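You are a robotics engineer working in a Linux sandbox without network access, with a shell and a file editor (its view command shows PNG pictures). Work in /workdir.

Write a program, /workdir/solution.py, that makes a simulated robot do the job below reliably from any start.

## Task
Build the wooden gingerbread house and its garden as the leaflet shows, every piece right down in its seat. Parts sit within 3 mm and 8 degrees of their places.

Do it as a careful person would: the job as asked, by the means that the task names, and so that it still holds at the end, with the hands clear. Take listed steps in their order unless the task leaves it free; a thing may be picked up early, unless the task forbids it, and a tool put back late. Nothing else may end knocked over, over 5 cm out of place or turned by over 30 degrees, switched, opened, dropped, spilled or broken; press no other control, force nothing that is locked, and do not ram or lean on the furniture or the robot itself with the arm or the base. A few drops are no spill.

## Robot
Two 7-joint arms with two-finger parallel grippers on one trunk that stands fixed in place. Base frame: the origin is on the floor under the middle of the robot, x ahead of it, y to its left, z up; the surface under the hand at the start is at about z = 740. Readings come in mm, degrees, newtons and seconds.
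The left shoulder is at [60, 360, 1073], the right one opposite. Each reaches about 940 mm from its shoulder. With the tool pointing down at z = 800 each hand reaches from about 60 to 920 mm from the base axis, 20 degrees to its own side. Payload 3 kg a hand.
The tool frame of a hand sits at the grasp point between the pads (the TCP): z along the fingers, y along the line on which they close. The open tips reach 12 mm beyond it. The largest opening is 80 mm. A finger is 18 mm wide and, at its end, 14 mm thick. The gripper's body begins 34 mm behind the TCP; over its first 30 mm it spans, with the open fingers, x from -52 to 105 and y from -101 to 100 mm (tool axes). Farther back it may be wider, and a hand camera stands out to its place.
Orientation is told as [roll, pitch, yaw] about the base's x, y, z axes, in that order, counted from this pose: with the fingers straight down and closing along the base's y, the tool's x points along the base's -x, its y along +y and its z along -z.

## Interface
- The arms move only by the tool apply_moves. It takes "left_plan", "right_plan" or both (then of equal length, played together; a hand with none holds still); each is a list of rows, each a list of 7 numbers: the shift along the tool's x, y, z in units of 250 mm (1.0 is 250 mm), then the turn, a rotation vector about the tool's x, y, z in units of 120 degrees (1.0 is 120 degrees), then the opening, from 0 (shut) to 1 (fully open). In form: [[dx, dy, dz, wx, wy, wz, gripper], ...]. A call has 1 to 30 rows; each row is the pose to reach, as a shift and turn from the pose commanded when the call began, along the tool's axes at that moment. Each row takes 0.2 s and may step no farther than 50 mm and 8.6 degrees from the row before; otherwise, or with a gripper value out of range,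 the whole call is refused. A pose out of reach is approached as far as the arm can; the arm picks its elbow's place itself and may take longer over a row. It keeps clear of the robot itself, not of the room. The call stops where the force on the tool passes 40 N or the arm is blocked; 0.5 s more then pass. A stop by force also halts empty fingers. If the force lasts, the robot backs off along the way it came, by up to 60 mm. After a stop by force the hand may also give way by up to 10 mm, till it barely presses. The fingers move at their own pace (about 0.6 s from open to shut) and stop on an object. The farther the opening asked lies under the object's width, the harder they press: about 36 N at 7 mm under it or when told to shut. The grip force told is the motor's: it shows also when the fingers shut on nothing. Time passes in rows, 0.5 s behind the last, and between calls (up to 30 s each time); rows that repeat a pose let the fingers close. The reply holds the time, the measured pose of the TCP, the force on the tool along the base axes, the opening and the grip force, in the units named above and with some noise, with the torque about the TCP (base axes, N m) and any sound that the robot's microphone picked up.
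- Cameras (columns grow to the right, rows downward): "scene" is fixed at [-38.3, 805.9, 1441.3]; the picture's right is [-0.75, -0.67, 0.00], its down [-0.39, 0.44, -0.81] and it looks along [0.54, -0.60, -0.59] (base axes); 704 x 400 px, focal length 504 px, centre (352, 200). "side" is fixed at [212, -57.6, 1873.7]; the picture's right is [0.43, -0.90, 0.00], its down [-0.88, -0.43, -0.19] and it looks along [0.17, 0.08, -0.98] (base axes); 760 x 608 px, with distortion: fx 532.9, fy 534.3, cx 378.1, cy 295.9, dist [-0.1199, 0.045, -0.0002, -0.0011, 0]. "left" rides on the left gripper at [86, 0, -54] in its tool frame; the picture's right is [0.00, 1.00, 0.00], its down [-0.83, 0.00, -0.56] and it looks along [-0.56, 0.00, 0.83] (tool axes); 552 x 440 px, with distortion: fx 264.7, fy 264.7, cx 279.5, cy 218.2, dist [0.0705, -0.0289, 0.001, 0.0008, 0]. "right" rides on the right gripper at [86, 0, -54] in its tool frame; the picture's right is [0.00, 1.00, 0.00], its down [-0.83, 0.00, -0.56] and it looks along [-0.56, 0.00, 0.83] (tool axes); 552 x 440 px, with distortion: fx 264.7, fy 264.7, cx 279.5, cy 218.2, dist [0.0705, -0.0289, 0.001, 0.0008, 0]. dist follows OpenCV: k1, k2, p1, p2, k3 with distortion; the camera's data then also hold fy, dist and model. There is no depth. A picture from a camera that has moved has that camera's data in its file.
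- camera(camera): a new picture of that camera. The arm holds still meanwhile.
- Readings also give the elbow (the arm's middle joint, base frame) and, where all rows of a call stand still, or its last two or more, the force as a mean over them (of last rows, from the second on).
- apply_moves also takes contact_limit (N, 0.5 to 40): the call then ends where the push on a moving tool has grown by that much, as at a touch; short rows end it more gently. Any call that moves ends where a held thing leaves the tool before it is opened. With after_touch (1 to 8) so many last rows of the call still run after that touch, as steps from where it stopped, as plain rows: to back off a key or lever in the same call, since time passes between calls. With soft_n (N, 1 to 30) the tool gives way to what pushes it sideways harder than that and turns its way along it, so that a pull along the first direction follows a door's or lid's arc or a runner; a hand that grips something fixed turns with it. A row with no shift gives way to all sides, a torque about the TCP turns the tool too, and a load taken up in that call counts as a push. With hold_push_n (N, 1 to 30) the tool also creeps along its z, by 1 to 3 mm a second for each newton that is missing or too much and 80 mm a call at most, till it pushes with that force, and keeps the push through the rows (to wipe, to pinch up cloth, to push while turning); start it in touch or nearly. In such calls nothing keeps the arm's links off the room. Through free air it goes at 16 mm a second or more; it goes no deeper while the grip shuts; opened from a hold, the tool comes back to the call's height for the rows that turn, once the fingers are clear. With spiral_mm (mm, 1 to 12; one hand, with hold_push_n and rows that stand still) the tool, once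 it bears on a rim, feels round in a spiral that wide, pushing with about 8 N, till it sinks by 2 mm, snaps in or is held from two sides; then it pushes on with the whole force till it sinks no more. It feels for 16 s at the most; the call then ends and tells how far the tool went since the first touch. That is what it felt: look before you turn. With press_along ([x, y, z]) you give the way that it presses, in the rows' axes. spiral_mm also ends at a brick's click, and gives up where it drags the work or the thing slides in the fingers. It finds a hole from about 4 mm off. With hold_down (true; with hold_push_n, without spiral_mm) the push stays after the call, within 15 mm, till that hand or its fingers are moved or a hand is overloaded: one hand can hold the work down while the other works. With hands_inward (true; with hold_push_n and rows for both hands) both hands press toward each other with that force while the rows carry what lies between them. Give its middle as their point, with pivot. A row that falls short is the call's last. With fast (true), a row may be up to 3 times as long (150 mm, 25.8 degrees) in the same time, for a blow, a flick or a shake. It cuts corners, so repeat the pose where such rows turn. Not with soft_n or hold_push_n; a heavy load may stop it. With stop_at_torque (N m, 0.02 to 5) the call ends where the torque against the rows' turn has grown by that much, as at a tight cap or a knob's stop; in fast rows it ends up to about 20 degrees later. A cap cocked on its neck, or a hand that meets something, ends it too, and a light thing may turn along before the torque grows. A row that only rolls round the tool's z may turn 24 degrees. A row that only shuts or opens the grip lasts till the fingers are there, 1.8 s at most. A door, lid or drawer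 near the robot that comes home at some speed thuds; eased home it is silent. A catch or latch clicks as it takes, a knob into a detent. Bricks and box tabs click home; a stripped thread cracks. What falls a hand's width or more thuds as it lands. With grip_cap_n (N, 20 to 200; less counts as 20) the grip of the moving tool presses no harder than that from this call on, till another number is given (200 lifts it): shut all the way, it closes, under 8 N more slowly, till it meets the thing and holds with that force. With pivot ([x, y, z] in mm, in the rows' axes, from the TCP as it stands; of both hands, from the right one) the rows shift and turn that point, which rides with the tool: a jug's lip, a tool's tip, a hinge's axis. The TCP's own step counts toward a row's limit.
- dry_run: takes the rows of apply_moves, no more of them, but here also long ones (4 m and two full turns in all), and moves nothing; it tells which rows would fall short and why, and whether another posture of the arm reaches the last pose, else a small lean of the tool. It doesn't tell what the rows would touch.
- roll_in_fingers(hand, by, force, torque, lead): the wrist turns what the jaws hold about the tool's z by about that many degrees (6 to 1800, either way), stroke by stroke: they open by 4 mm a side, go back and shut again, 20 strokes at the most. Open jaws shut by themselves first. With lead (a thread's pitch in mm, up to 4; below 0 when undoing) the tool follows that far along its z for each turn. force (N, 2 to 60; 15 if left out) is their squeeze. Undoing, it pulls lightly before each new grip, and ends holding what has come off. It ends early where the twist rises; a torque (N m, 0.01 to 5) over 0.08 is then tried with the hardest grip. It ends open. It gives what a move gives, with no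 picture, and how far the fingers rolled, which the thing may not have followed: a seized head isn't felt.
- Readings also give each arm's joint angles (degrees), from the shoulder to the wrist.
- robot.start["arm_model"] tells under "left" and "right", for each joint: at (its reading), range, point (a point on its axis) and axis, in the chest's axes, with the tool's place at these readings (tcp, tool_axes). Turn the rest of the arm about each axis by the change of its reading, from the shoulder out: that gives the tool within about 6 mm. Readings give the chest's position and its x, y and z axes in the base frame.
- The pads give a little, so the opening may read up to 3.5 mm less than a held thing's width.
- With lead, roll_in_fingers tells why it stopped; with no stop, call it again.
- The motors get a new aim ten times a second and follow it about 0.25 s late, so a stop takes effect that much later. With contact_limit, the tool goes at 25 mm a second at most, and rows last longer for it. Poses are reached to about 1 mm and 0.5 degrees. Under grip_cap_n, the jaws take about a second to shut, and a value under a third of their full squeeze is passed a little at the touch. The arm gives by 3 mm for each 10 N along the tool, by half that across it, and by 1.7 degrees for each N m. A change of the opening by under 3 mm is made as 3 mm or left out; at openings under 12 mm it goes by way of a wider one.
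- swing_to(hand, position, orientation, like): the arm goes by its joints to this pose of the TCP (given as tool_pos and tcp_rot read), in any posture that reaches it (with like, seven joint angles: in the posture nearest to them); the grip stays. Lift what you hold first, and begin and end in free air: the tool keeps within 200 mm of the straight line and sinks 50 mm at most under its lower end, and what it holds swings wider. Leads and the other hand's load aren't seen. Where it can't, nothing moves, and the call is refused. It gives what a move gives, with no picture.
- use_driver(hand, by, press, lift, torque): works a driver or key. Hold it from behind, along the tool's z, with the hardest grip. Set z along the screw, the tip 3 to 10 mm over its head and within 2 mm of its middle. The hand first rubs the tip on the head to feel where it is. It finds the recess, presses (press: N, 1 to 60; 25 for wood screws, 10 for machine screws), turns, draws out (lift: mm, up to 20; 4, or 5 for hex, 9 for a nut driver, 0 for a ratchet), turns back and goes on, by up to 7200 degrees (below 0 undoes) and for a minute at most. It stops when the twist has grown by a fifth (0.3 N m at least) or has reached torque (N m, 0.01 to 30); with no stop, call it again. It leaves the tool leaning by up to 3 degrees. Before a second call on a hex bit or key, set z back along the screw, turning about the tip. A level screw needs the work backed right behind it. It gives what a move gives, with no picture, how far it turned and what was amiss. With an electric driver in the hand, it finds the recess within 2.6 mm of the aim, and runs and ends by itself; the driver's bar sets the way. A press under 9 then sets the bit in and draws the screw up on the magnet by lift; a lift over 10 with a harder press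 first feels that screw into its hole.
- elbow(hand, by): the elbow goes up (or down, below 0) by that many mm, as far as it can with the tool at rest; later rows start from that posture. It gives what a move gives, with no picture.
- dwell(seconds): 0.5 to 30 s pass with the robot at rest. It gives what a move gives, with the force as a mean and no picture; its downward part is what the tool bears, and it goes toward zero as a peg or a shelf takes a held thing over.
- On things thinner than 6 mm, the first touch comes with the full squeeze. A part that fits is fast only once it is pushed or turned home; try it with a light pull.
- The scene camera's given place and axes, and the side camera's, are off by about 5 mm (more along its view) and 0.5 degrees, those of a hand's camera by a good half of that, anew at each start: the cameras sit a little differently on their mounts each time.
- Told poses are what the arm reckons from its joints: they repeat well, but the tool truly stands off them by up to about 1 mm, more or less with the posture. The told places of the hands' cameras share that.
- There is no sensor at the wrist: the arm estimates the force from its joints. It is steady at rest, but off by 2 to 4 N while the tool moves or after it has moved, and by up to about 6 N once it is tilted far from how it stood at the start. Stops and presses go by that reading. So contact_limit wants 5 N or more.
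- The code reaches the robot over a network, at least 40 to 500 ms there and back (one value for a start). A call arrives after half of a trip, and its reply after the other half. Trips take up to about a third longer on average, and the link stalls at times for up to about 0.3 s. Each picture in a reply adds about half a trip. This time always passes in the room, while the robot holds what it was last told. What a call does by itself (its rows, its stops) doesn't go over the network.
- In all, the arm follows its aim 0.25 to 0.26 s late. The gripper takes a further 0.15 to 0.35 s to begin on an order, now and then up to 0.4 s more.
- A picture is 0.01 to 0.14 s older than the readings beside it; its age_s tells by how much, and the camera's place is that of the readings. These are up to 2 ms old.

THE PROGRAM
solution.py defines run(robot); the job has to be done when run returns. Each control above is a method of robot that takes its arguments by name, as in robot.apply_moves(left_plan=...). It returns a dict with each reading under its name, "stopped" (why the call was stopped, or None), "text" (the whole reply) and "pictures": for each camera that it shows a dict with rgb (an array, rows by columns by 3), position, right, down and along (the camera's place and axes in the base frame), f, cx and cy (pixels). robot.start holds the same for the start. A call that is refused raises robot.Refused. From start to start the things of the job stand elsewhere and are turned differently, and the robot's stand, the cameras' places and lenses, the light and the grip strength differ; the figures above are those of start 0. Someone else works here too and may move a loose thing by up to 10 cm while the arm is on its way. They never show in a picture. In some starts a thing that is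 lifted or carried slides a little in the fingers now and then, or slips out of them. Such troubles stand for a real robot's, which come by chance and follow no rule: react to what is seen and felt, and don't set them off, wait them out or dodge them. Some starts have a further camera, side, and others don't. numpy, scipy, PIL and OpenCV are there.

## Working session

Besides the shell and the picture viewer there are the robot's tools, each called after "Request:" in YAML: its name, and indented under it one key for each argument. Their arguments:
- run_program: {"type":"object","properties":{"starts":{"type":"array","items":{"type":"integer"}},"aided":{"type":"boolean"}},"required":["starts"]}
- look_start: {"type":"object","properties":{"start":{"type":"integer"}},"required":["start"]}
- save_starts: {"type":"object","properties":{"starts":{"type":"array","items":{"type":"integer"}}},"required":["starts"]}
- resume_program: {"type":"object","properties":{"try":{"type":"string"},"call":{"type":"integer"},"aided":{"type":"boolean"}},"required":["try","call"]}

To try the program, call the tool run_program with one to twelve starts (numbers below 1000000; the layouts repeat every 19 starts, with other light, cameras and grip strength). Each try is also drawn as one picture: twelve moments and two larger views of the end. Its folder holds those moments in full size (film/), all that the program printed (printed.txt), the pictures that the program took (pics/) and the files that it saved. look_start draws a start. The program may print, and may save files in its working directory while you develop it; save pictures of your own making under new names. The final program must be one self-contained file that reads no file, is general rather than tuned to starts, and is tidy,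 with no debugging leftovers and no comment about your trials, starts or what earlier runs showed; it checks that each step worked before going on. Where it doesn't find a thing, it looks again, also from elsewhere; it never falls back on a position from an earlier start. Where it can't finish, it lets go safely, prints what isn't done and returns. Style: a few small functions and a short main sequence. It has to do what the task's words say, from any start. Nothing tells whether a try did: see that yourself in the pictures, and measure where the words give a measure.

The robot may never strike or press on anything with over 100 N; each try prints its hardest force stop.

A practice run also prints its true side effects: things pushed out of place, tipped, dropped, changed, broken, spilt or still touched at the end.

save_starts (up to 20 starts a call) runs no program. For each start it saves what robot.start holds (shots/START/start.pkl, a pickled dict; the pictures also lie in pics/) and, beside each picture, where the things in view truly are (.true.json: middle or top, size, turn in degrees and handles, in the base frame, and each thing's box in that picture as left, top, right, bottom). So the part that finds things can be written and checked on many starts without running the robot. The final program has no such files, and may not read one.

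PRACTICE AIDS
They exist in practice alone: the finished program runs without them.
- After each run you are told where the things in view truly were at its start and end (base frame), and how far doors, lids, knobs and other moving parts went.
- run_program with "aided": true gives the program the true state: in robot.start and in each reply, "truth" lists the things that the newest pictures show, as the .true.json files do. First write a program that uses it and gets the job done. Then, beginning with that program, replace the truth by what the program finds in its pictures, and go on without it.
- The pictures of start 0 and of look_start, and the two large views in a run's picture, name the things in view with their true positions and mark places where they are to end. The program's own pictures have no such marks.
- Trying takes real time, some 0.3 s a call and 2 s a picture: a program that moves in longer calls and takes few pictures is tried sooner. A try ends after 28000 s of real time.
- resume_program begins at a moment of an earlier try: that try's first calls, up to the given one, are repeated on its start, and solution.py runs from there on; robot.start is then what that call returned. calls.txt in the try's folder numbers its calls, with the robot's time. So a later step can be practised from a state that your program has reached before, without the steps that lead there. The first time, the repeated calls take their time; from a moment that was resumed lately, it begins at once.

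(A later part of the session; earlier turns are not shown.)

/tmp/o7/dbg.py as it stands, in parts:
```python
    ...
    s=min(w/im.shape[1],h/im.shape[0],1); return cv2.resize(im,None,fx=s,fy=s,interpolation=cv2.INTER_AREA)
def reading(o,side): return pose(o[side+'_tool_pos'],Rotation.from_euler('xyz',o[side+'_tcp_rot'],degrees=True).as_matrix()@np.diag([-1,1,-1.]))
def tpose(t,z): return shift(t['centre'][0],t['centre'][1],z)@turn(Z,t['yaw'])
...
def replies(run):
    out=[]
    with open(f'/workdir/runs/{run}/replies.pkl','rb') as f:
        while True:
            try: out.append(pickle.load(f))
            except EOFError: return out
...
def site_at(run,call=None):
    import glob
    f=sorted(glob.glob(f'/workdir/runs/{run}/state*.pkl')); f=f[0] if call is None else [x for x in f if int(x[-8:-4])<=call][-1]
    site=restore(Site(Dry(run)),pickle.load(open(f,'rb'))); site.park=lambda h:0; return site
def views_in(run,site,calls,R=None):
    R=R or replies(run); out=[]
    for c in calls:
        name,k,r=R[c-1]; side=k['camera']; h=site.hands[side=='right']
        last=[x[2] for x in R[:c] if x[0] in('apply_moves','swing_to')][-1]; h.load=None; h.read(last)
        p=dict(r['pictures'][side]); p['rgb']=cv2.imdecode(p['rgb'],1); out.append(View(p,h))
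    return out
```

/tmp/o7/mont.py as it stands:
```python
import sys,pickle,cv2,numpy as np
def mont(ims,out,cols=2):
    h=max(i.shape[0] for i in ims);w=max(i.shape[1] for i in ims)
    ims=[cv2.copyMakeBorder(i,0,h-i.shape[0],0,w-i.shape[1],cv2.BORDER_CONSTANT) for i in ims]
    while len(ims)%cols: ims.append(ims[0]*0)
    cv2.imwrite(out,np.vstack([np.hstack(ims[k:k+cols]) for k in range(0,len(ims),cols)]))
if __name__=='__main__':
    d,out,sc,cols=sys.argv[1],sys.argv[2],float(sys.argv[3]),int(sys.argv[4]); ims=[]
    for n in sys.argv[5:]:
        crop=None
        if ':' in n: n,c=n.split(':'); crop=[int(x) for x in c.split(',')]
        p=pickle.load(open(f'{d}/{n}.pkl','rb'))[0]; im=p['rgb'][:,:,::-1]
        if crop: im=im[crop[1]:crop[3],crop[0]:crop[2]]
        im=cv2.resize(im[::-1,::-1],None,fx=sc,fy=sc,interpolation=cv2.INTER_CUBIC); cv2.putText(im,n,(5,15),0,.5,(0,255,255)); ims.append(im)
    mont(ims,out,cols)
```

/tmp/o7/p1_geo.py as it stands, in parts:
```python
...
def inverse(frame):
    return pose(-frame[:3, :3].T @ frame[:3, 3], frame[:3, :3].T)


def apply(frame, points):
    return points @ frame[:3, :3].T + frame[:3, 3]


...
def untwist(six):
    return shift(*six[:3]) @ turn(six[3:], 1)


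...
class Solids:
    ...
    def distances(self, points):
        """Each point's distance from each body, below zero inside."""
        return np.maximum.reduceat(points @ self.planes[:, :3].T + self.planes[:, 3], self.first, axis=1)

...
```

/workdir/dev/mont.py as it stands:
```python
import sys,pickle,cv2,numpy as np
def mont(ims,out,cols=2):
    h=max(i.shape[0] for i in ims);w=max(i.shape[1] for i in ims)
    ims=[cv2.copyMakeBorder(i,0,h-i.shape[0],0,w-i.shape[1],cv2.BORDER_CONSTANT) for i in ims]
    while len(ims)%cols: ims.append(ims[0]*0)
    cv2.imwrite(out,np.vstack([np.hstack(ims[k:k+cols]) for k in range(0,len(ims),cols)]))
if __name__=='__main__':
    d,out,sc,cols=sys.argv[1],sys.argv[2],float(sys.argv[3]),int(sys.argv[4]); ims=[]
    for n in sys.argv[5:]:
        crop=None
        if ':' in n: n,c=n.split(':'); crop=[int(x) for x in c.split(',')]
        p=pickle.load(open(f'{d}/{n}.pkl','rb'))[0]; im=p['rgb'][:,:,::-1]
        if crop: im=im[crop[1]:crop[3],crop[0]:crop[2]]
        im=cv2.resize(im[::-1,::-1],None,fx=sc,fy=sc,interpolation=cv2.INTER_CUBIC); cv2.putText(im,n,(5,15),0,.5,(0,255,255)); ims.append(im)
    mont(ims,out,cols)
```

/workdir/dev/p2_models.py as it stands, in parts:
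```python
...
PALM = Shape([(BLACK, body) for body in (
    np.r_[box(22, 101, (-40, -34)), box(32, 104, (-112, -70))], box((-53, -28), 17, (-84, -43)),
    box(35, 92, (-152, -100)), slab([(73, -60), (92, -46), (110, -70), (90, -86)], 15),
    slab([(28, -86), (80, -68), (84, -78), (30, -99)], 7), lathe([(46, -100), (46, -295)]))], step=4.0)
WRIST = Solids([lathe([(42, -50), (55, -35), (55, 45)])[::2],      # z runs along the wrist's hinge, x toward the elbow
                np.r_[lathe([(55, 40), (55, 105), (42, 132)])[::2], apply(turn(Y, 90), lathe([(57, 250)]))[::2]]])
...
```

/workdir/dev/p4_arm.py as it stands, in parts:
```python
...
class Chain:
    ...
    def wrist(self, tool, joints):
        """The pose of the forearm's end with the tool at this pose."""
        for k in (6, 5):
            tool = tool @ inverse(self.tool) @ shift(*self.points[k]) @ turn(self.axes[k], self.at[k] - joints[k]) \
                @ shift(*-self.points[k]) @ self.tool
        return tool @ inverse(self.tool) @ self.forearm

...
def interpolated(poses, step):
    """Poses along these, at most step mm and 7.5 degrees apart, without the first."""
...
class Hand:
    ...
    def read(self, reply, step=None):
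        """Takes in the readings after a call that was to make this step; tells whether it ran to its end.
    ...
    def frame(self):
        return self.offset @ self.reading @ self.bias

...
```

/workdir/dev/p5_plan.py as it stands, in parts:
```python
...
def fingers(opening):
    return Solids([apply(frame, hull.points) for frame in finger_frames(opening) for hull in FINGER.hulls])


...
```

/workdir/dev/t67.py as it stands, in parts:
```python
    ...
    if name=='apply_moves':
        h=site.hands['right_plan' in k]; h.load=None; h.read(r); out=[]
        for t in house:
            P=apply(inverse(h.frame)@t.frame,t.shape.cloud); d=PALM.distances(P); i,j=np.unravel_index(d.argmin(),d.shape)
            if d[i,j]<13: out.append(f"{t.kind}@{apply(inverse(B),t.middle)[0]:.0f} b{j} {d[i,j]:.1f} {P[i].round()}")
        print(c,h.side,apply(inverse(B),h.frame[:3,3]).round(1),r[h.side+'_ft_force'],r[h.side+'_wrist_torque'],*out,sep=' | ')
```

```bash
cd /workdir/dev; cat > t70.py <<'EOF'
# clearance of hand and arm to the house along all commanded rows
from dbg import *
run=sys.argv[1]; c0,c1=map(int,sys.argv[2:4]); lim=float(sys.argv[4]); R=replies(run)
site=site_at(run,c0); B=site.decks['board'].frame
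house=[t for t in site.things if t.place in site.seats and t.kind in('roof','gable','beam','chimney')]
clouds={f"{t.kind}@{apply(inverse(B),t.middle)[0]:.0f}":apply(t.frame,np.r_[t.shape.edges[t.shape.signs==0],t.shape.cloud]) for t in house}
for h in site.hands: h.load=None; h.read([x[2] for x in R[:c0-1] if x[0]=='apply_moves'][-1])
for c in range(c0,c1+1):
    name,k,r=R[c-1]
    if name=='apply_moves':
        h=site.hands['right_plan' in k]; f0,j0=h.frame,h.joints; h.read(r); rows=k[h.side+'_plan']
        fr=[f0]+[f0@untwist(np.array(x[:6])*np.repeat([250,120],3)) for x in rows]
        if r['stopped']: fr=[f0,h.frame]
        fr=interpolated(fr,3); bestd={}
        for i,f in enumerate(fr):
            j=j0+(h.joints-j0)*(i+1)/len(fr)
            for bn,s,F in(('palm',PALM,f),('fing',fingers(round(h.width)),f),('wrist',WRIST,h.chain.wrist(f,j))):
                for n,P in clouds.items():
                    Q=apply(inverse(F),P); d=s.distances(Q); a,b=np.unravel_index(d.argmin(),d.shape)
                    if d[a,b]<bestd.get((n,bn),(lim,))[0]: bestd[n,bn]=(round(float(d[a,b]),1),f'b{b}',Q[a].round(),f'{i}/{len(fr)}')
        print(c,h.side,len(rows),apply(inverse(B),h.frame[:3,3]).round(),r[h.side+'_tcp_rot'],*[f'{n} {bn} '+' '.join(map(str,v)) for (n,bn),v in bestd.items()],sep=' | ')
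EOF
OMP_NUM_THREADS=1 python t70.py 030_start36 603 641 9 | cut -c1-260 & OMP_NUM_THREADS=1 python t70.py 030_start35 686 762 9 | cut -c1-260 > /tmp/o35; wait; echo; grep -E 'roof|beam|gable' /tmp/o35
```

```text
605 | left | 18 | [170. 272.  92.] | [0.2, -36.8, 7.2]
607 | left | 1 | [170. 272.  91.] | [-0.2, -37.2, 7.4]
609 | left | 3 | [171. 271.  48.] | [-0.2, -37.2, 7.5]
611 | left | 4 | [171. 272.  26.] | [-0.3, -36.7, 9.2]
612 | left | 2 | [170. 271.  16.] | [-0.3, -36.7, 9.1]
613 | left | 2 | [171. 271.  12.] | [-0.3, -36.7, 9.1]
614 | left | 2 | [171. 271.  12.] | [0.2, -37.0, 8.8]
615 | left | 2 | [171. 271.  18.] | [0.2, -37.0, 8.8]
616 | left | 5 | [170. 271.  63.] | [0.2, -37.0, 8.8]
618 | left | 22 | [ 66.  28. 187.] | [-17.1, -15.3, -79.2]
619 | left | 9 | [ 27. -48.  84.] | [-0.1, -37.1, -105.9] | beam@-0 fing 2.4 b0 [-12.  23.  14.] 43/64 | roof@49 fing 2.8 b0 [-12.  19.  15.] 47/64
622 | left | 3 | [ 28. -47.  41.] | [-0.1, -37.1, -105.9] | beam@-0 palm 6.3 b1 [-52.  23. -37.] 1/15 | roof@49 palm 2.4 b1 [-55.  18. -41.] 8/15 | roof@-49 palm 5.3 b0 [-26. 105. -29.] 14/15
624 | left | 1 | [ 28. -47.  38.] | [0.4, -37.1, -106.3] | roof@49 palm 5.6 b1 [-59.  -9. -38.] 0/2 | roof@-49 palm 6.1 b0 [-27. 107. -30.] 0/2
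625 | left | 2 | [ 28. -48.  34.] | [0.4, -37.1, -106.3] | roof@49 palm 6.7 b1 [-60. -14. -37.] 0/2 | roof@-49 palm 6.9 b0 [-29. 107. -33.] 0/2
626 | left | 7 | [ 28. -48.  30.] | [0.4, -37.1, -106.3] | roof@49 palm 7.8 b1 [-61. -20. -35.] 0/2 | roof@-49 palm 8.4 b0 [-31. 108. -35.] 0/2
627 | left | 5 | [ 27. -47.  30.] | [0.5, -37.0, -106.3] | roof@49 palm 8.2 b1 [-61. -22. -35.] 0/5
628 | left | 1 | [ 28. -47.  30.] | [0.4, -37.1, -106.3] | roof@49 palm 6.6 b1 [-60. -17. -37.] 1/2 | roof@-49 palm 6.7 b0 [-29. 107. -34.] 1/2
629 | left | 1 | [ 29. -47.  40.] | [-0.3, -37.5, -105.4] | roof@49 palm 6.1 b1 [-59.  -8. -37.] 3/4 | roof@-49 palm 6.6 b0 [-28. 107. -31.] 2/4
631 | left | 1 | [ 28. -47.  36.] | [-0.3, -37.1, -105.8] | roof@49 palm 5.3 b1 [-58. -12. -38.] 1/2 | roof@-49 palm 6.1 b0 [-28. 107. -33.] 1/2
632 | left | 2 | [ 28. -46.  33.] | [-0.3, -37.1, -105.9] | roof@49 palm 6.6 b1 [-59. -17. -36.] 0/2 | roof@-49 palm 6.8 b0 [-29. 108. -34.] 0/2
633 | left | 7 | [ 29. -46.  23.] | [-0.3, -37.1, -105.9] | roof@49 palm 6.8 b1 [-59. -21. -36.] 0/7 | roof@-49 palm 7.1 b0 [-30. 108. -37.] 0/7
634 | left | 11 | [ 28. -46.  17.] | [-0.2, -37.1, -105.9]
635 | left | 2 | [ 28. -46.  17.] | [-0.2, -37.1, -105.9]
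636 | left | 3 | [ 28. -47.  32.] | [-0.2, -37.0, -105.9] | roof@49 palm 6.4 b1 [-59. -19. -37.] 5/6 | roof@-49 palm 6.9 b0 [-30. 108. -36.] 5/6
637 | left | 3 | [ 29. -46.  76.] | [-0.2, -37.0, -105.8] | roof@49 palm 1.6 b1 [-55.  17. -41.] 11/16 | roof@-49 palm 4.8 b0 [-26. 105. -30.] 3/16 | beam@-0 palm 7.2 b1 [-58.  24. -48.] 11/16
640 | left | 20 | [ 21. -24. 239.] | [0.0, 29.8, -79.5] | beam@-0 palm 7.8 b1 [-49.  25. -37.] 0/93 | gable@0 fing 6.2 b0 [-15.  58.  18.] 14/93 | roof@-49 fing -1.4 b0 [-8. 51. 10.] 17/93 | beam@-0 fing 0.8 b0 [-9. 39. 12.] 15/93

698 | left | 10 | [-26. -46.  84.] | [0.2, -36.6, 10.6] | beam@-0 fing 2.6 b2 [-12. -23.  14.] 49/64 | roof@-49 fing 2.6 b2 [-12. -17.  14.] 45/64
701 | left | 3 | [-27. -47.  41.] | [-0.3, -36.9, 10.9] | beam@-0 palm 4.8 b1 [-51. -22. -38.] 1/15 | roof@-49 palm 1.5 b1 [-54. -17. -42.] 6/15 | roof@49 palm 5.6 b0 [ -26. -105.  -29.] 14/15
703 | left | 1 | [-27. -48.  37.] | [0.1, -37.2, 11.1] | roof@49 palm 6.3 b0 [ -27. -107.  -29.] 0/2 | roof@-49 palm 6.0 b1 [-59.  10. -38.] 0/2
704 | left | 2 | [-27. -48.  32.] | [0.2, -37.2, 11.1] | roof@49 palm 7.6 b0 [ -30. -107.  -33.] 0/2 | roof@-49 palm 7.2 b1 [-60.  16. -37.] 0/2
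705 | left | 6 | [-27. -48.  28.] | [0.2, -37.2, 11.1] | roof@-49 palm 8.2 b1 [-61.  24. -35.] 0/2
707 | left | 1 | [-27. -47.  29.] | [0.1, -37.3, 10.8] | roof@-49 palm 7.4 b1 [-60.  20. -36.] 1/2 | roof@49 palm 8.4 b0 [ -31. -107.  -34.] 1/2
708 | left | 1 | [-28. -48.  39.] | [0.1, -37.2, 10.8] | roof@-49 palm 6.0 b1 [-59.  10. -37.] 3/4 | roof@49 palm 6.4 b0 [ -27. -107.  -29.] 3/4
710 | left | 2 | [-28. -45.  35.] | [-0.4, -36.9, 11.1] | roof@49 palm 5.9 b0 [ -28. -106.  -35.] 1/2 | roof@-49 palm 4.8 b1 [-58.  15. -39.] 1/2
711 | left | 2 | [-28. -45.  31.] | [-0.4, -36.9, 11.1] | gable@-1 palm 8.1 b1 [-60. -25. -35.] 1/2 | roof@49 palm 5.7 b0 [ -28. -106.  -36.] 0/2 | roof@-49 palm 4.9 b1 [-58.  18. -39.] 0/2
712 | left | 6 | [-28. -45.  22.] | [-0.5, -36.8, 11.1] | gable@-1 palm 8.2 b1 [-61. -22. -35.] 4/6 | roof@49 palm 7.0 b0 [ -30. -107.  -38.] 0/6 | roof@-49 palm 6.4 b1 [-59.  22. -39.] 0/6 | gable@-1 fing 8.9 b2 [-18. -31.  21.] 3/6
713 | left | 1 | [-28. -45.  19.] | [-0.5, -36.9, 11.1] | gable@-1 palm 8.9 b1 [-62. -20. -34.] 0/1
716 | left | 3 | [-27. -44.  31.] | [-0.4, -36.9, 11.0] | gable@-1 fing 8.1 b2 [-17. -33.  20.] 3/6 | gable@-1 palm 7.6 b1 [-60. -25. -35.] 5/6 | roof@49 palm 5.9 b0 [ -29. -107.  -37.] 5/6 | roof@-49 palm 5.1 b1 [-58.  22. -39.] 5/6
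717 | left | 3 | [-28. -45.  75.] | [-0.4, -36.8, 11.0] | gable@-1 palm 7.8 b1 [-61. -25. -35.] 4/16 | roof@49 palm 3.8 b0 [ -25. -104.  -30.] 3/16 | roof@-49 palm -0.1 b1 [-53. -17. -43.] 11/16 | gable@-1 fing 8.2 b2 [-17. -34.  20.] 0/16 | beam@-0 palm 6.3 b
720 | left | 22 | [-561.  -99.  324.] | [-0.1, 0.0, -0.1] | beam@-0 palm 6.7 b1 [-49. -24. -38.] 0/246 | gable@-1 fing 8.0 b2 [-17. -35.  20.] 16/246 | roof@-49 fing 0.9 b2 [-10. -21.  13.] 18/246 | beam@-0 fing 1.1 b2 [-10. -28.  13.] 21/246
738 | right | 14 | [ 28. -47.  83.] | [0.3, -37.0, -9.4] | beam@-0 fing 2.6 b0 [-10.  25.  14.] 92/115 | roof@49 fing 2.4 b0 [-12.  22.  14.] 97/115 | beam@-0 palm 8.1 b1 [-47.  25. -35.] 114/115
741 | right | 3 | [ 27. -48.  40.] | [0.0, -37.2, -9.0] | beam@-0 palm 7.6 b1 [-59.  25. -46.] 12/15 | roof@49 palm 2.5 b1 [-55.  19. -40.] 5/15 | roof@-49 palm 6.4 b0 [-27. 105. -28.] 11/15
743 | right | 1 | [ 27. -48.  37.] | [0.1, -37.2, -9.0] | roof@49 palm 6.8 b1 [-60. -11. -36.] 0/2 | roof@-49 palm 7.6 b0 [-28. 108. -29.] 0/2
744 | right | 2 | [ 27. -48.  31.] | [0.0, -37.1, -9.0] | roof@49 palm 7.4 b1 [-60. -16. -36.] 0/2 | roof@-49 palm 8.8 b0 [-31. 109. -32.] 0/2
745 | right | 6 | [ 28. -49.  28.] | [0.0, -37.1, -9.0] | roof@49 palm 9.0 b1 [-62. -24. -35.] 0/1
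746 | right | 5 | [ 28. -48.  28.] | [0.1, -37.2, -9.1] | roof@49 palm 9.0 b1 [-62. -24. -35.] 4/5
747 | right | 1 | [ 27. -48.  29.] | [0.0, -37.1, -9.0] | roof@49 palm 7.9 b1 [-61. -18. -36.] 1/2
748 | right | 1 | [ 26. -49.  39.] | [-0.6, -37.2, -9.0] | roof@49 palm 6.8 b1 [-60.  -9. -37.] 3/4 | roof@-49 palm 7.0 b0 [-28. 107. -29.] 3/4
750 | right | 1 | [ 27. -48.  36.] | [-0.4, -36.9, -9.0] | roof@49 palm 7.0 b1 [-60. -15. -36.] 1/2 | roof@-49 palm 7.2 b0 [-29. 108. -31.] 0/2
751 | right | 2 | [ 27. -48.  31.] | [-0.4, -36.9, -9.0] | roof@49 palm 7.5 b1 [-61. -17. -37.] 0/2 | roof@-49 palm 8.4 b0 [-31. 108. -34.] 0/2
752 | right | 6 | [ 27. -48.  28.] | [-0.4, -36.9, -9.0] | roof@49 palm 8.0 b1 [-61. -23. -36.] 0/2
753 | right | 5 | [ 27. -48.  28.] | [-0.2, -37.0, -9.2] | roof@49 palm 8.5 b1 [-61. -25. -36.] 4/5
756 | right | 3 | [ 28. -46.  31.] | [0.2, -37.4, -9.5] | roof@49 palm 7.1 b1 [-60. -22. -36.] 5/6 | roof@-49 palm 7.6 b0 [-31. 109. -37.] 5/6
757 | right | 3 | [ 28. -46.  75.] | [0.2, -37.4, -9.5] | roof@49 palm 2.1 b1 [-55.  16. -41.] 11/16 | roof@-49 palm 4.7 b0 [-26. 105. -29.] 6/16 | beam@-0 palm 8.1 b1 [-49.  25. -35.] 14/16 | gable@-1 fing 8.9 b0 [-18.  36.  21.] 8/16
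760 | right | 22 | [-25. -45. 229.] | [-4.4, 15.4, 69.4] | beam@-0 palm 8.6 b1 [-48.  26. -35.] 0/119 | gable@-1 fing 5.6 b0 [-15.  59.  18.] 2/119 | roof@-49 fing -2.1 b0 [-7. 52.  9.] 18/119 | beam@-0 fing 0.6 b0 [-10.  39.  11.] 22/119
```

```bash
cd /workdir/dev; cat > t71.py <<'EOF'
import re,glob,collections,numpy as np
D=collections.defaultdict(list)
for f in sorted(glob.glob('/workdir/runs/0[123]*/log.txt')):
    if f[14:17]<'015': continue
    L=open(f).read().split('\n'); 
    # verify blocks: a run of 'follow' for several decks followed by refits at the same call
    by=collections.defaultdict(list)
    for l in L:
        m=re.match(r'\d+s c(\d+) p\d+ (\w+) (\w+) \[(.*)\] ([\d.]+)',l)
        if m and m.group(2) in('refit','follow'): by[int(m.group(1))].append((m.group(2),m.group(3),np.array(m.group(4).split(),float),float(m.group(5))))
    last=max(by) if by else 0
    for c,rows in by.items():
        if len({k for w,k,_,_ in rows if w=='refit'})>=3 or sum(w=='follow' and k!='board' for w,k,_,_ in rows)>1 and len({k for w,k,_,_ in rows if w=='follow'})>1:
            for w,k,t,s in rows:
                if w=='refit': D[k,c==last].append((s,f[14:-8],c))
for k,v in sorted(D.items()):
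    v.sort(); print(k,len(v),np.percentile([x[0] for x in v],[5,25,50]).round(2),[(s,r[2:].replace('_start','/'),c) for s,r,c in v[:6]])
EOF
python t71.py; cat t13.py; cat rep.py
```

```text
('beam', False) 17 [0.88 0.91 0.92] [(0.87, '6/24', 590), (0.88, '8/20', 719), (0.89, '6/24', 620), (0.9, '9/6', 163), (0.91, '5/10', 118), (0.91, '6/24', 606)]
('beam', True) 28 [0.87 0.88 0.9 ] [(0.87, '8/19', 719), (0.87, '6/22', 627), (0.87, '6/25', 632), (0.87, '7/27', 749), (0.87, '9/31', 197), (0.88, '5/13', 623)]
('chimney', False) 19 [0.6  0.66 0.76] [(0.56, '6/24', 505), (0.61, '6/24', 606), (0.64, '6/24', 558), (0.65, '8/20', 719), (0.65, '6/24', 590), (0.66, '6/24', 574)]
('chimney', True) 28 [0.72 0.74 0.75] [(0.71, '6/22', 627), (0.72, '8/33', 782), (0.73, '6/25', 632), (0.73, '7/27', 749), (0.74, '5/13', 623), (0.74, '7/16', 701)]
('fence', False) 22 [0.75 0.78 0.79] [(0.75, '7/16', 142), (0.75, '0/7', 425), (0.76, '0/35', 660), (0.77, '7/14', 592), (0.78, '7/14', 446), (0.78, '9/5', 295)]
('fence', True) 56 [0.78 0.79 0.82] [(0.72, '8/33', 782), (0.78, '6/12', 640), (0.78, '6/24', 833), (0.78, '6/25', 632), (0.78, '6/25', 632), (0.78, '7/27', 749)]
('gable', False) 36 [0.32 0.82 0.86] [(0.3, '0/10', 242), (0.31, '0/10', 205), (0.32, '4/11', 59), (0.76, '0/10', 262), (0.76, '3/9', 111), (0.78, '0/10', 242)]
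('gumdrop', False) 51 [0.6  0.7  0.78] [(0.14, '0/7', 425), (0.54, '7/14', 592), (0.6, '6/24', 620), (0.61, '3/9', 201), (0.64, '6/24', 606), (0.64, '6/24', 612)]
('gumdrop', True) 112 [0.79 0.94 0.95] [(0.7, '8/33', 782), (0.73, '8/33', 782), (0.77, '7/14', 834), (0.77, '7/14', 834), (0.78, '6/24', 833), (0.78, '6/24', 833)]
('leaflet', False) 40 [0.77 0.93 0.95] [(0.28, '9/8', 48), (0.51, '6/17', 45), (0.78, '6/25', 48), (0.83, '9/6', 48), (0.87, '8/20', 41), (0.91, '7/16', 48)]
('lollipop', False) 29 [0.67 0.75 0.79] [(0.65, '6/24', 612), (0.65, '6/24', 620), (0.7, '6/24', 505), (0.71, '6/24', 574), (0.74, '6/24', 606), (0.75, '7/14', 592)]
('lollipop', True) 56 [0.72 0.76 0.8 ] [(0.69, '6/25', 632), (0.71, '6/22', 627), (0.72, '7/27', 749), (0.72, '7/28', 639), (0.74, '5/13', 623), (0.74, '6/12', 640)]
('post', False) 87 [0.71 0.78 0.82] [(0.43, '9/5', 295), (0.5, '9/7', 331), (0.54, '9/5', 252), (0.6, '9/7', 331), (0.7, '3/9', 111), (0.72, '0/10', 205)]
('post', True) 35 [0.76 0.79 0.81] [(0.75, '7/27', 749), (0.75, '7/28', 639), (0.77, '5/13', 623), (0.77, '6/25', 632), (0.77, '9/31', 197), (0.78, '6/12', 640)]
('roof', False) 50 [0.87 0.89 0.9 ] [(0.83, '9/7', 214), (0.83, '6/24', 643), (0.86, '8/20', 719), (0.88, '0/10', 262), (0.88, '3/9', 111), (0.88, '6/24', 643)]
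('roof', True) 56 [0.76 0.86 0.89] [(0.33, '0/36', 827), (0.38, '0/35', 940), (0.72, '8/33', 782), (0.78, '6/25', 632), (0.79, '6/22', 627), (0.79, '6/22', 627)]
('wall', False) 17 [0.27 0.4  0.77] [(0.18, '9/7', 214), (0.29, '5/10', 29), (0.36, '3/9', 26), (0.37, '4/11', 24), (0.4, '9/7', 174), (0.51, '4/11', 59)]
from dbg import *
class R:
    def dry_run(s,**k): return {'text':''}
def truth_site(i):
    r=R(); r.start=pickle.load(open(f'../shots/{i}/start.pkl','rb')); site=Site(r); site.park=lambda h:0; B,Tr,Rk=true_decks(i); t=truth(i)
    site.bounds=np.array([[min(x['centre'][0] for x in t[9:])-50,-620],[1000,640]])
    L=shift(B[0,3]+230,B[1,3],740)@turn(Z,-90)
    for k,f in(('tray',Tr),('rack',Rk),('board',B),('leaflet',L)):
        site.search=lambda *a,**kw:f; site.add_fixture(k,[])
    for k,j,z in(('beam',9,746),('roof',10,746),('roof',11,746),('chimney',12,751),('gumdrop',15,752)):
        f=tpose(t[j],z)
        if t[j]['tilt']>45: f=tpose(t[j],740)@RESTS[k][1]
        site.things.append(Thing(k,f))
    return site
def simulate(site,part,seat,n=5):
    s=''
    for _ in range(n):
        leg=plan(site,part,seat)
        if not leg and not part.place: leg=plan_away(site,part,False); s+='AWAY:'
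        if not leg: s+='FAIL'; break
        if leg.grip.play>=ROUGH: s+='R'
        s+=f"{leg.hand.side[0]}{leg.cost:.0f}w{leg.grip.width}/{np.degrees(np.arctan2(-leg.grip.frame[2,0],-leg.grip.frame[2,2])):.0f}"
        pl=leg.place; leg.hand.load=None
        if leg.taker:
            h,g=leg.taker; part.carrier,part.local,part.place,h.load,h.grip=h,inverse(g.frame),None,part,g; s+='>H>'; continue
        part.put(pl.frame if pl.depth else shift(z=-2)@pl.frame,pl.carrier); part.place=pl if pl.depth else None
        if pl is seat: break
        s+='>o>' if pl.depth else '>_>'
    for h in site.hands: h.load=None
    part.put(seat.frame,seat.carrier); part.place=seat
    return s
if __name__=='__main__':
  for i in map(int,sys.argv[1:]):
    site=truth_site(i); g=site.things[-1].local; out=[]; t=time.time()
    for seat in site.seats:
        free=candidates(site,seat.kind)
        if not free: site.things.append(Thing('gumdrop',g)); free=site.things[-1:]
        t0=time.time(); s=simulate(site,free[0],seat)
        out.append(seat.kind[:2]+':'+s+(f'({time.time()-t0:.0f}s)' if time.time()-t0>5 else ''))
    print(i,' '.join(out),round(time.time()-t),flush=True)
def rep(f, *pairs):
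    s=open(f).read()
    for old,new in zip(pairs[::2],pairs[1::2]):
        assert s.count(old)==1,(f,s.count(old),old)
        s=s.replace(old,new)
    open(f,'w').write(s)
```

```bash
cd /workdir/dev; (OMP_NUM_THREADS=1 timeout 500 python t13.py 0 1 2 3 4 5 6 7 8 9 > /tmp/old_a.txt 2>&1 & OMP_NUM_THREADS=1 timeout 500 python t13.py 10 11 12 13 14 15 16 17 18 > /tmp/old_b.txt 2>&1; wait); cat /tmp/old_a.txt /tmp/old_b.txt | sed -E 's/ (po|wa|ga|be):[lr][0-3]w[0-9]+\/-?[0-9]+ / /g; s/ (po|wa|ga|be):[lr][0-3]w[0-9]+\/-?[0-9]+ / /g'; grep -n 'HEIGHTS\|crowding\|PALM.hulls\|MOST_' p[1-9]_*.py
```

```text
0 po:r0w20/0 wa:l6w6/-35 wa:l6w6/-35 ro:r3w18/-15(15s) ro:l3w18/-15(11s) ch:l0w24/0(6s) lo:l0w10/10 lo:r0w10/10 gu:r10w18/37(10s) gu:r10w18/37(9s) gu:r2w18/20(10s) gu:r2w18/20(9s) fe:l4w56/-25 fe:r3w56/-25 85
1 po:r0w20/0 wa:l6w6/-35 wa:l6w6/-35 ro:l3w18/-15(13s) ro:l4w18/28(9s) ch:l0w24/0 lo:r7w10/0>o>l1w10/10 lo:r0w10/10 gu:l10w18/37(10s) gu:l10w18/37(10s) gu:l2w18/20(10s) gu:l2w18/20(10s) fe:l4w56/-25 fe:r3w56/-25 81
2 po:r0w20/0 wa:l6w6/-35 wa:l6w6/-35 ro:l3w18/15(11s) ro:l3w18/15(10s) ch:l0w24/0 lo:r1w10/-25 lo:r0w10/10 gu:r15w18/20>o>l9w18/40(16s) gu:r15w18/20>o>r10w18/40(16s) gu:r2w18/20(7s) gu:r2w18/20(7s) fe:r4w56/-25 fe:r3w56/-25 83
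3 po:r0w20/0 wa:l6w6/-35 wa:l6w6/-35 ro:r3w18/15(12s) ro:l3w18/-15(13s) ch:r14w24/71 lo:r0w10/10 lo:r0w10/10 gu:r15w18/0>o>l9w18/40(15s) gu:r15w18/0>o>l10w18/40(15s) gu:r3w18/15(9s) gu:r3w18/15(8s) fe:r6w56/-40 fe:r3w56/-25 88
4 po:r0w20/0 wa:l6w6/-35 wa:l6w6/-35 ro:l3w18/15(13s) ro:l3w18/15(11s) ch:r0w24/0 lo:r3w10/0 lo:r0w10/10 gu:r10w18/37(9s) gu:r10w18/37(9s) gu:r2w18/20(10s) gu:r2w18/20(9s) fe:r7w56/-40 fe:r3w56/-25 78
5 po:l0w20/0 wa:l6w6/-35 wa:l6w6/-35 ro:r3w18/-15(13s) ro:l3w18/-15(12s) ch:r0w24/0 lo:l0w10/10 lo:l0w10/10 gu:r10w18/37(10s) gu:r10w18/37(10s) gu:r2w18/20(9s) gu:r2w18/20(9s) fe:l4w56/-25 fe:l3w56/-25 83
10 po:r0w20/0 wa:l6w6/-35 wa:l6w6/-35 ro:r3w18/-15(13s) ro:l3w18/-15(12s) ch:r6w24/-58 lo:l0w10/10 lo:r0w10/10 gu:l10w18/37(11s) gu:l10w18/37(10s) gu:l2w18/20(11s) gu:l2w18/20(10s) fe:l4w56/-25 fe:r3w56/-25 82
11 po:r0w20/0 wa:l6w6/-35 wa:l6w6/-35 ro:l3w18/-15(12s) ro:l3w18/-15(10s) ch:l0w24/0 lo:l0w10/10 lo:r0w10/10 gu:l10w18/37(10s) gu:l10w18/37(10s) gu:l2w18/20(10s) gu:l2w18/20(10s) fe:l4w56/-25 fe:l3w56/-25 82
12 po:r0w20/0 wa:l6w6/-35 wa:l6w6/35 ro:l3w18/15(11s) ro:l3w18/-15(10s) ch:r0w24/0 lo:l0w10/10 lo:r0w10/10 gu:AWAY:Rl8w19/-25>_>l10w18/37(24s) gu:AWAY:Rl8w19/-25>_>l12w18/37(25s) gu:AWAY:Rl8w19/-25>_>l2w18/20(27s) gu:AWAY:Rl8w19/-25>_>l2w18/20(29s) fe:r10w56/-21 fe:r3w56/-25 141
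13 po:r0w20/0 wa:l6w6/-35 wa:l6w6/-35 ro:r3w18/-15(13s) ro:l3w18/-15(11s) ch:r0w24/0 lo:r3w10/0 lo:r0w10/10 gu:r10w18/37(12s) gu:r10w18/37(12s) gu:l2w18/20(12s) gu:l2w18/20(11s) fe:r4w56/-25 fe:r3w56/-25 86
14 po:r0w20/0 wa:l6w6/-35 wa:l6w6/-35 ro:r4w18/-40(11s) ro:l3w18/-15(12s) ch:r5w24/10 lo:r0w10/10 lo:r1w10/10 gu:r10w18/37(9s) gu:r10w18/37(9s) gu:r2w18/20(8s) gu:r2w18/20(8s) fe:r4w56/-25 fe:r3w56/-25 70
p5_plan.py:177:    def crowding(self, tools, width, margin):
p5_plan.py:243:HEIGHTS = (0, 10, 25, 45, 70, 100)
p5_plan.py:267:        frames = [shift(*height * np.array(out)) @ self.place.frame for height in HEIGHTS[2:]]
p5_plan.py:274:            cost = self.near.crowding([backed(tool, height, out) for height in HEIGHTS], grip.width, margin)
p5_plan.py:276:                lifted = [shift(*height * out) @ tool for height in HEIGHTS]
p5_plan.py:277:                cost = max(cost, self.room.crowding(lifted, grip.width, margin))
p7_task.py:271:MOST_TRIES, MOST_STEPS = 16, 150        # for one seat, and for the whole job
p7_task.py:397:    for _ in range(MOST_STEPS):
p7_task.py:404:                if tries[seat] > MOST_TRIES:
```

```bash
cd /workdir/dev; ls; wc -l p*.py d_debug.py; cat build.sh; cat rep.py
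```

```text
ba0.py
bench.py
br.sh
brief.py
build.sh
cal0.pkl
cal0.py
cal1.pkl
cal2.pkl
chk.py
d_debug.py
dbg.py
e_hook.py
e_probe.py
fin.py
lg.sh
lib0.py
meas.py
mkbench.py
mont.py
multi.sh
old1
old2
old3
old4
old5
old6
old7
old8
ov2.py
ovs.py
p1_geo.py
p2_models.py
p3_vision.py
p4_arm.py
p5_plan.py
p6_site.py
p7_task.py
rep.py
seg.sh
t1.py
t10.py
t11.py
t12.py
t13.py
t14.py
t15.py
t16.py
t17.py
t18.py
t19.py
t2.py
t20.py
t21.py
t22.py
t23.py
t24.py
t25.py
t26.py
t27.py
t28.py
t29.py
t3.py
t30.py
t31.py
t32.py
t33.py
t34.py
t35.py
t36.py
t37.py
t38.py
t39.py
t4.py
t40.py
t41.py
t42.py
t43.py
t44.py
t45.py
t46.py
t47.py
t48.py
t49.py
t5.py
t50.py
t51.py
t52.py
t53.py
t54.py
t55.py
t56.py
t57.py
t58.py
t59.py
t6.py
t60.py
t61.py
t62.py
t63.py
t64.py
t65.py
t66.py
t67.py
t68.py
t69.py
t7.py
t70.py
t71.py
t8.py
t9.py
tri.py
x_cal.py
x_reach.py
   220 p1_geo.py
   159 p2_models.py
   353 p3_vision.py
   177 p4_arm.py
   486 p5_plan.py
   417 p6_site.py
   445 p7_task.py
    88 d_debug.py
  2345 total
#!/bin/bash
# ./build.sh -> debug build; ./build.sh final -> tidy build
cd /workdir/dev
if [ "$1" = final ]; then cat p[1-9]_*.py | grep -v '#D$' > ../solution.py; else cat p[1-9]_*.py d_debug.py > ../solution.py; fi
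if [ "$1" = resume ]; then echo "RESUME = '$(base64 -w0 ../runs/$2/state$(printf %04d $3).pkl)'" >> ../solution.py; fi
python -c "import ast;ast.parse(open('../solution.py').read())"; wc -l ../solution.py
def rep(f, *pairs):
    s=open(f).read()
    for old,new in zip(pairs[::2],pairs[1::2]):
        assert s.count(old)==1,(f,s.count(old),old)
        s=s.replace(old,new)
    open(f,'w').write(s)
```

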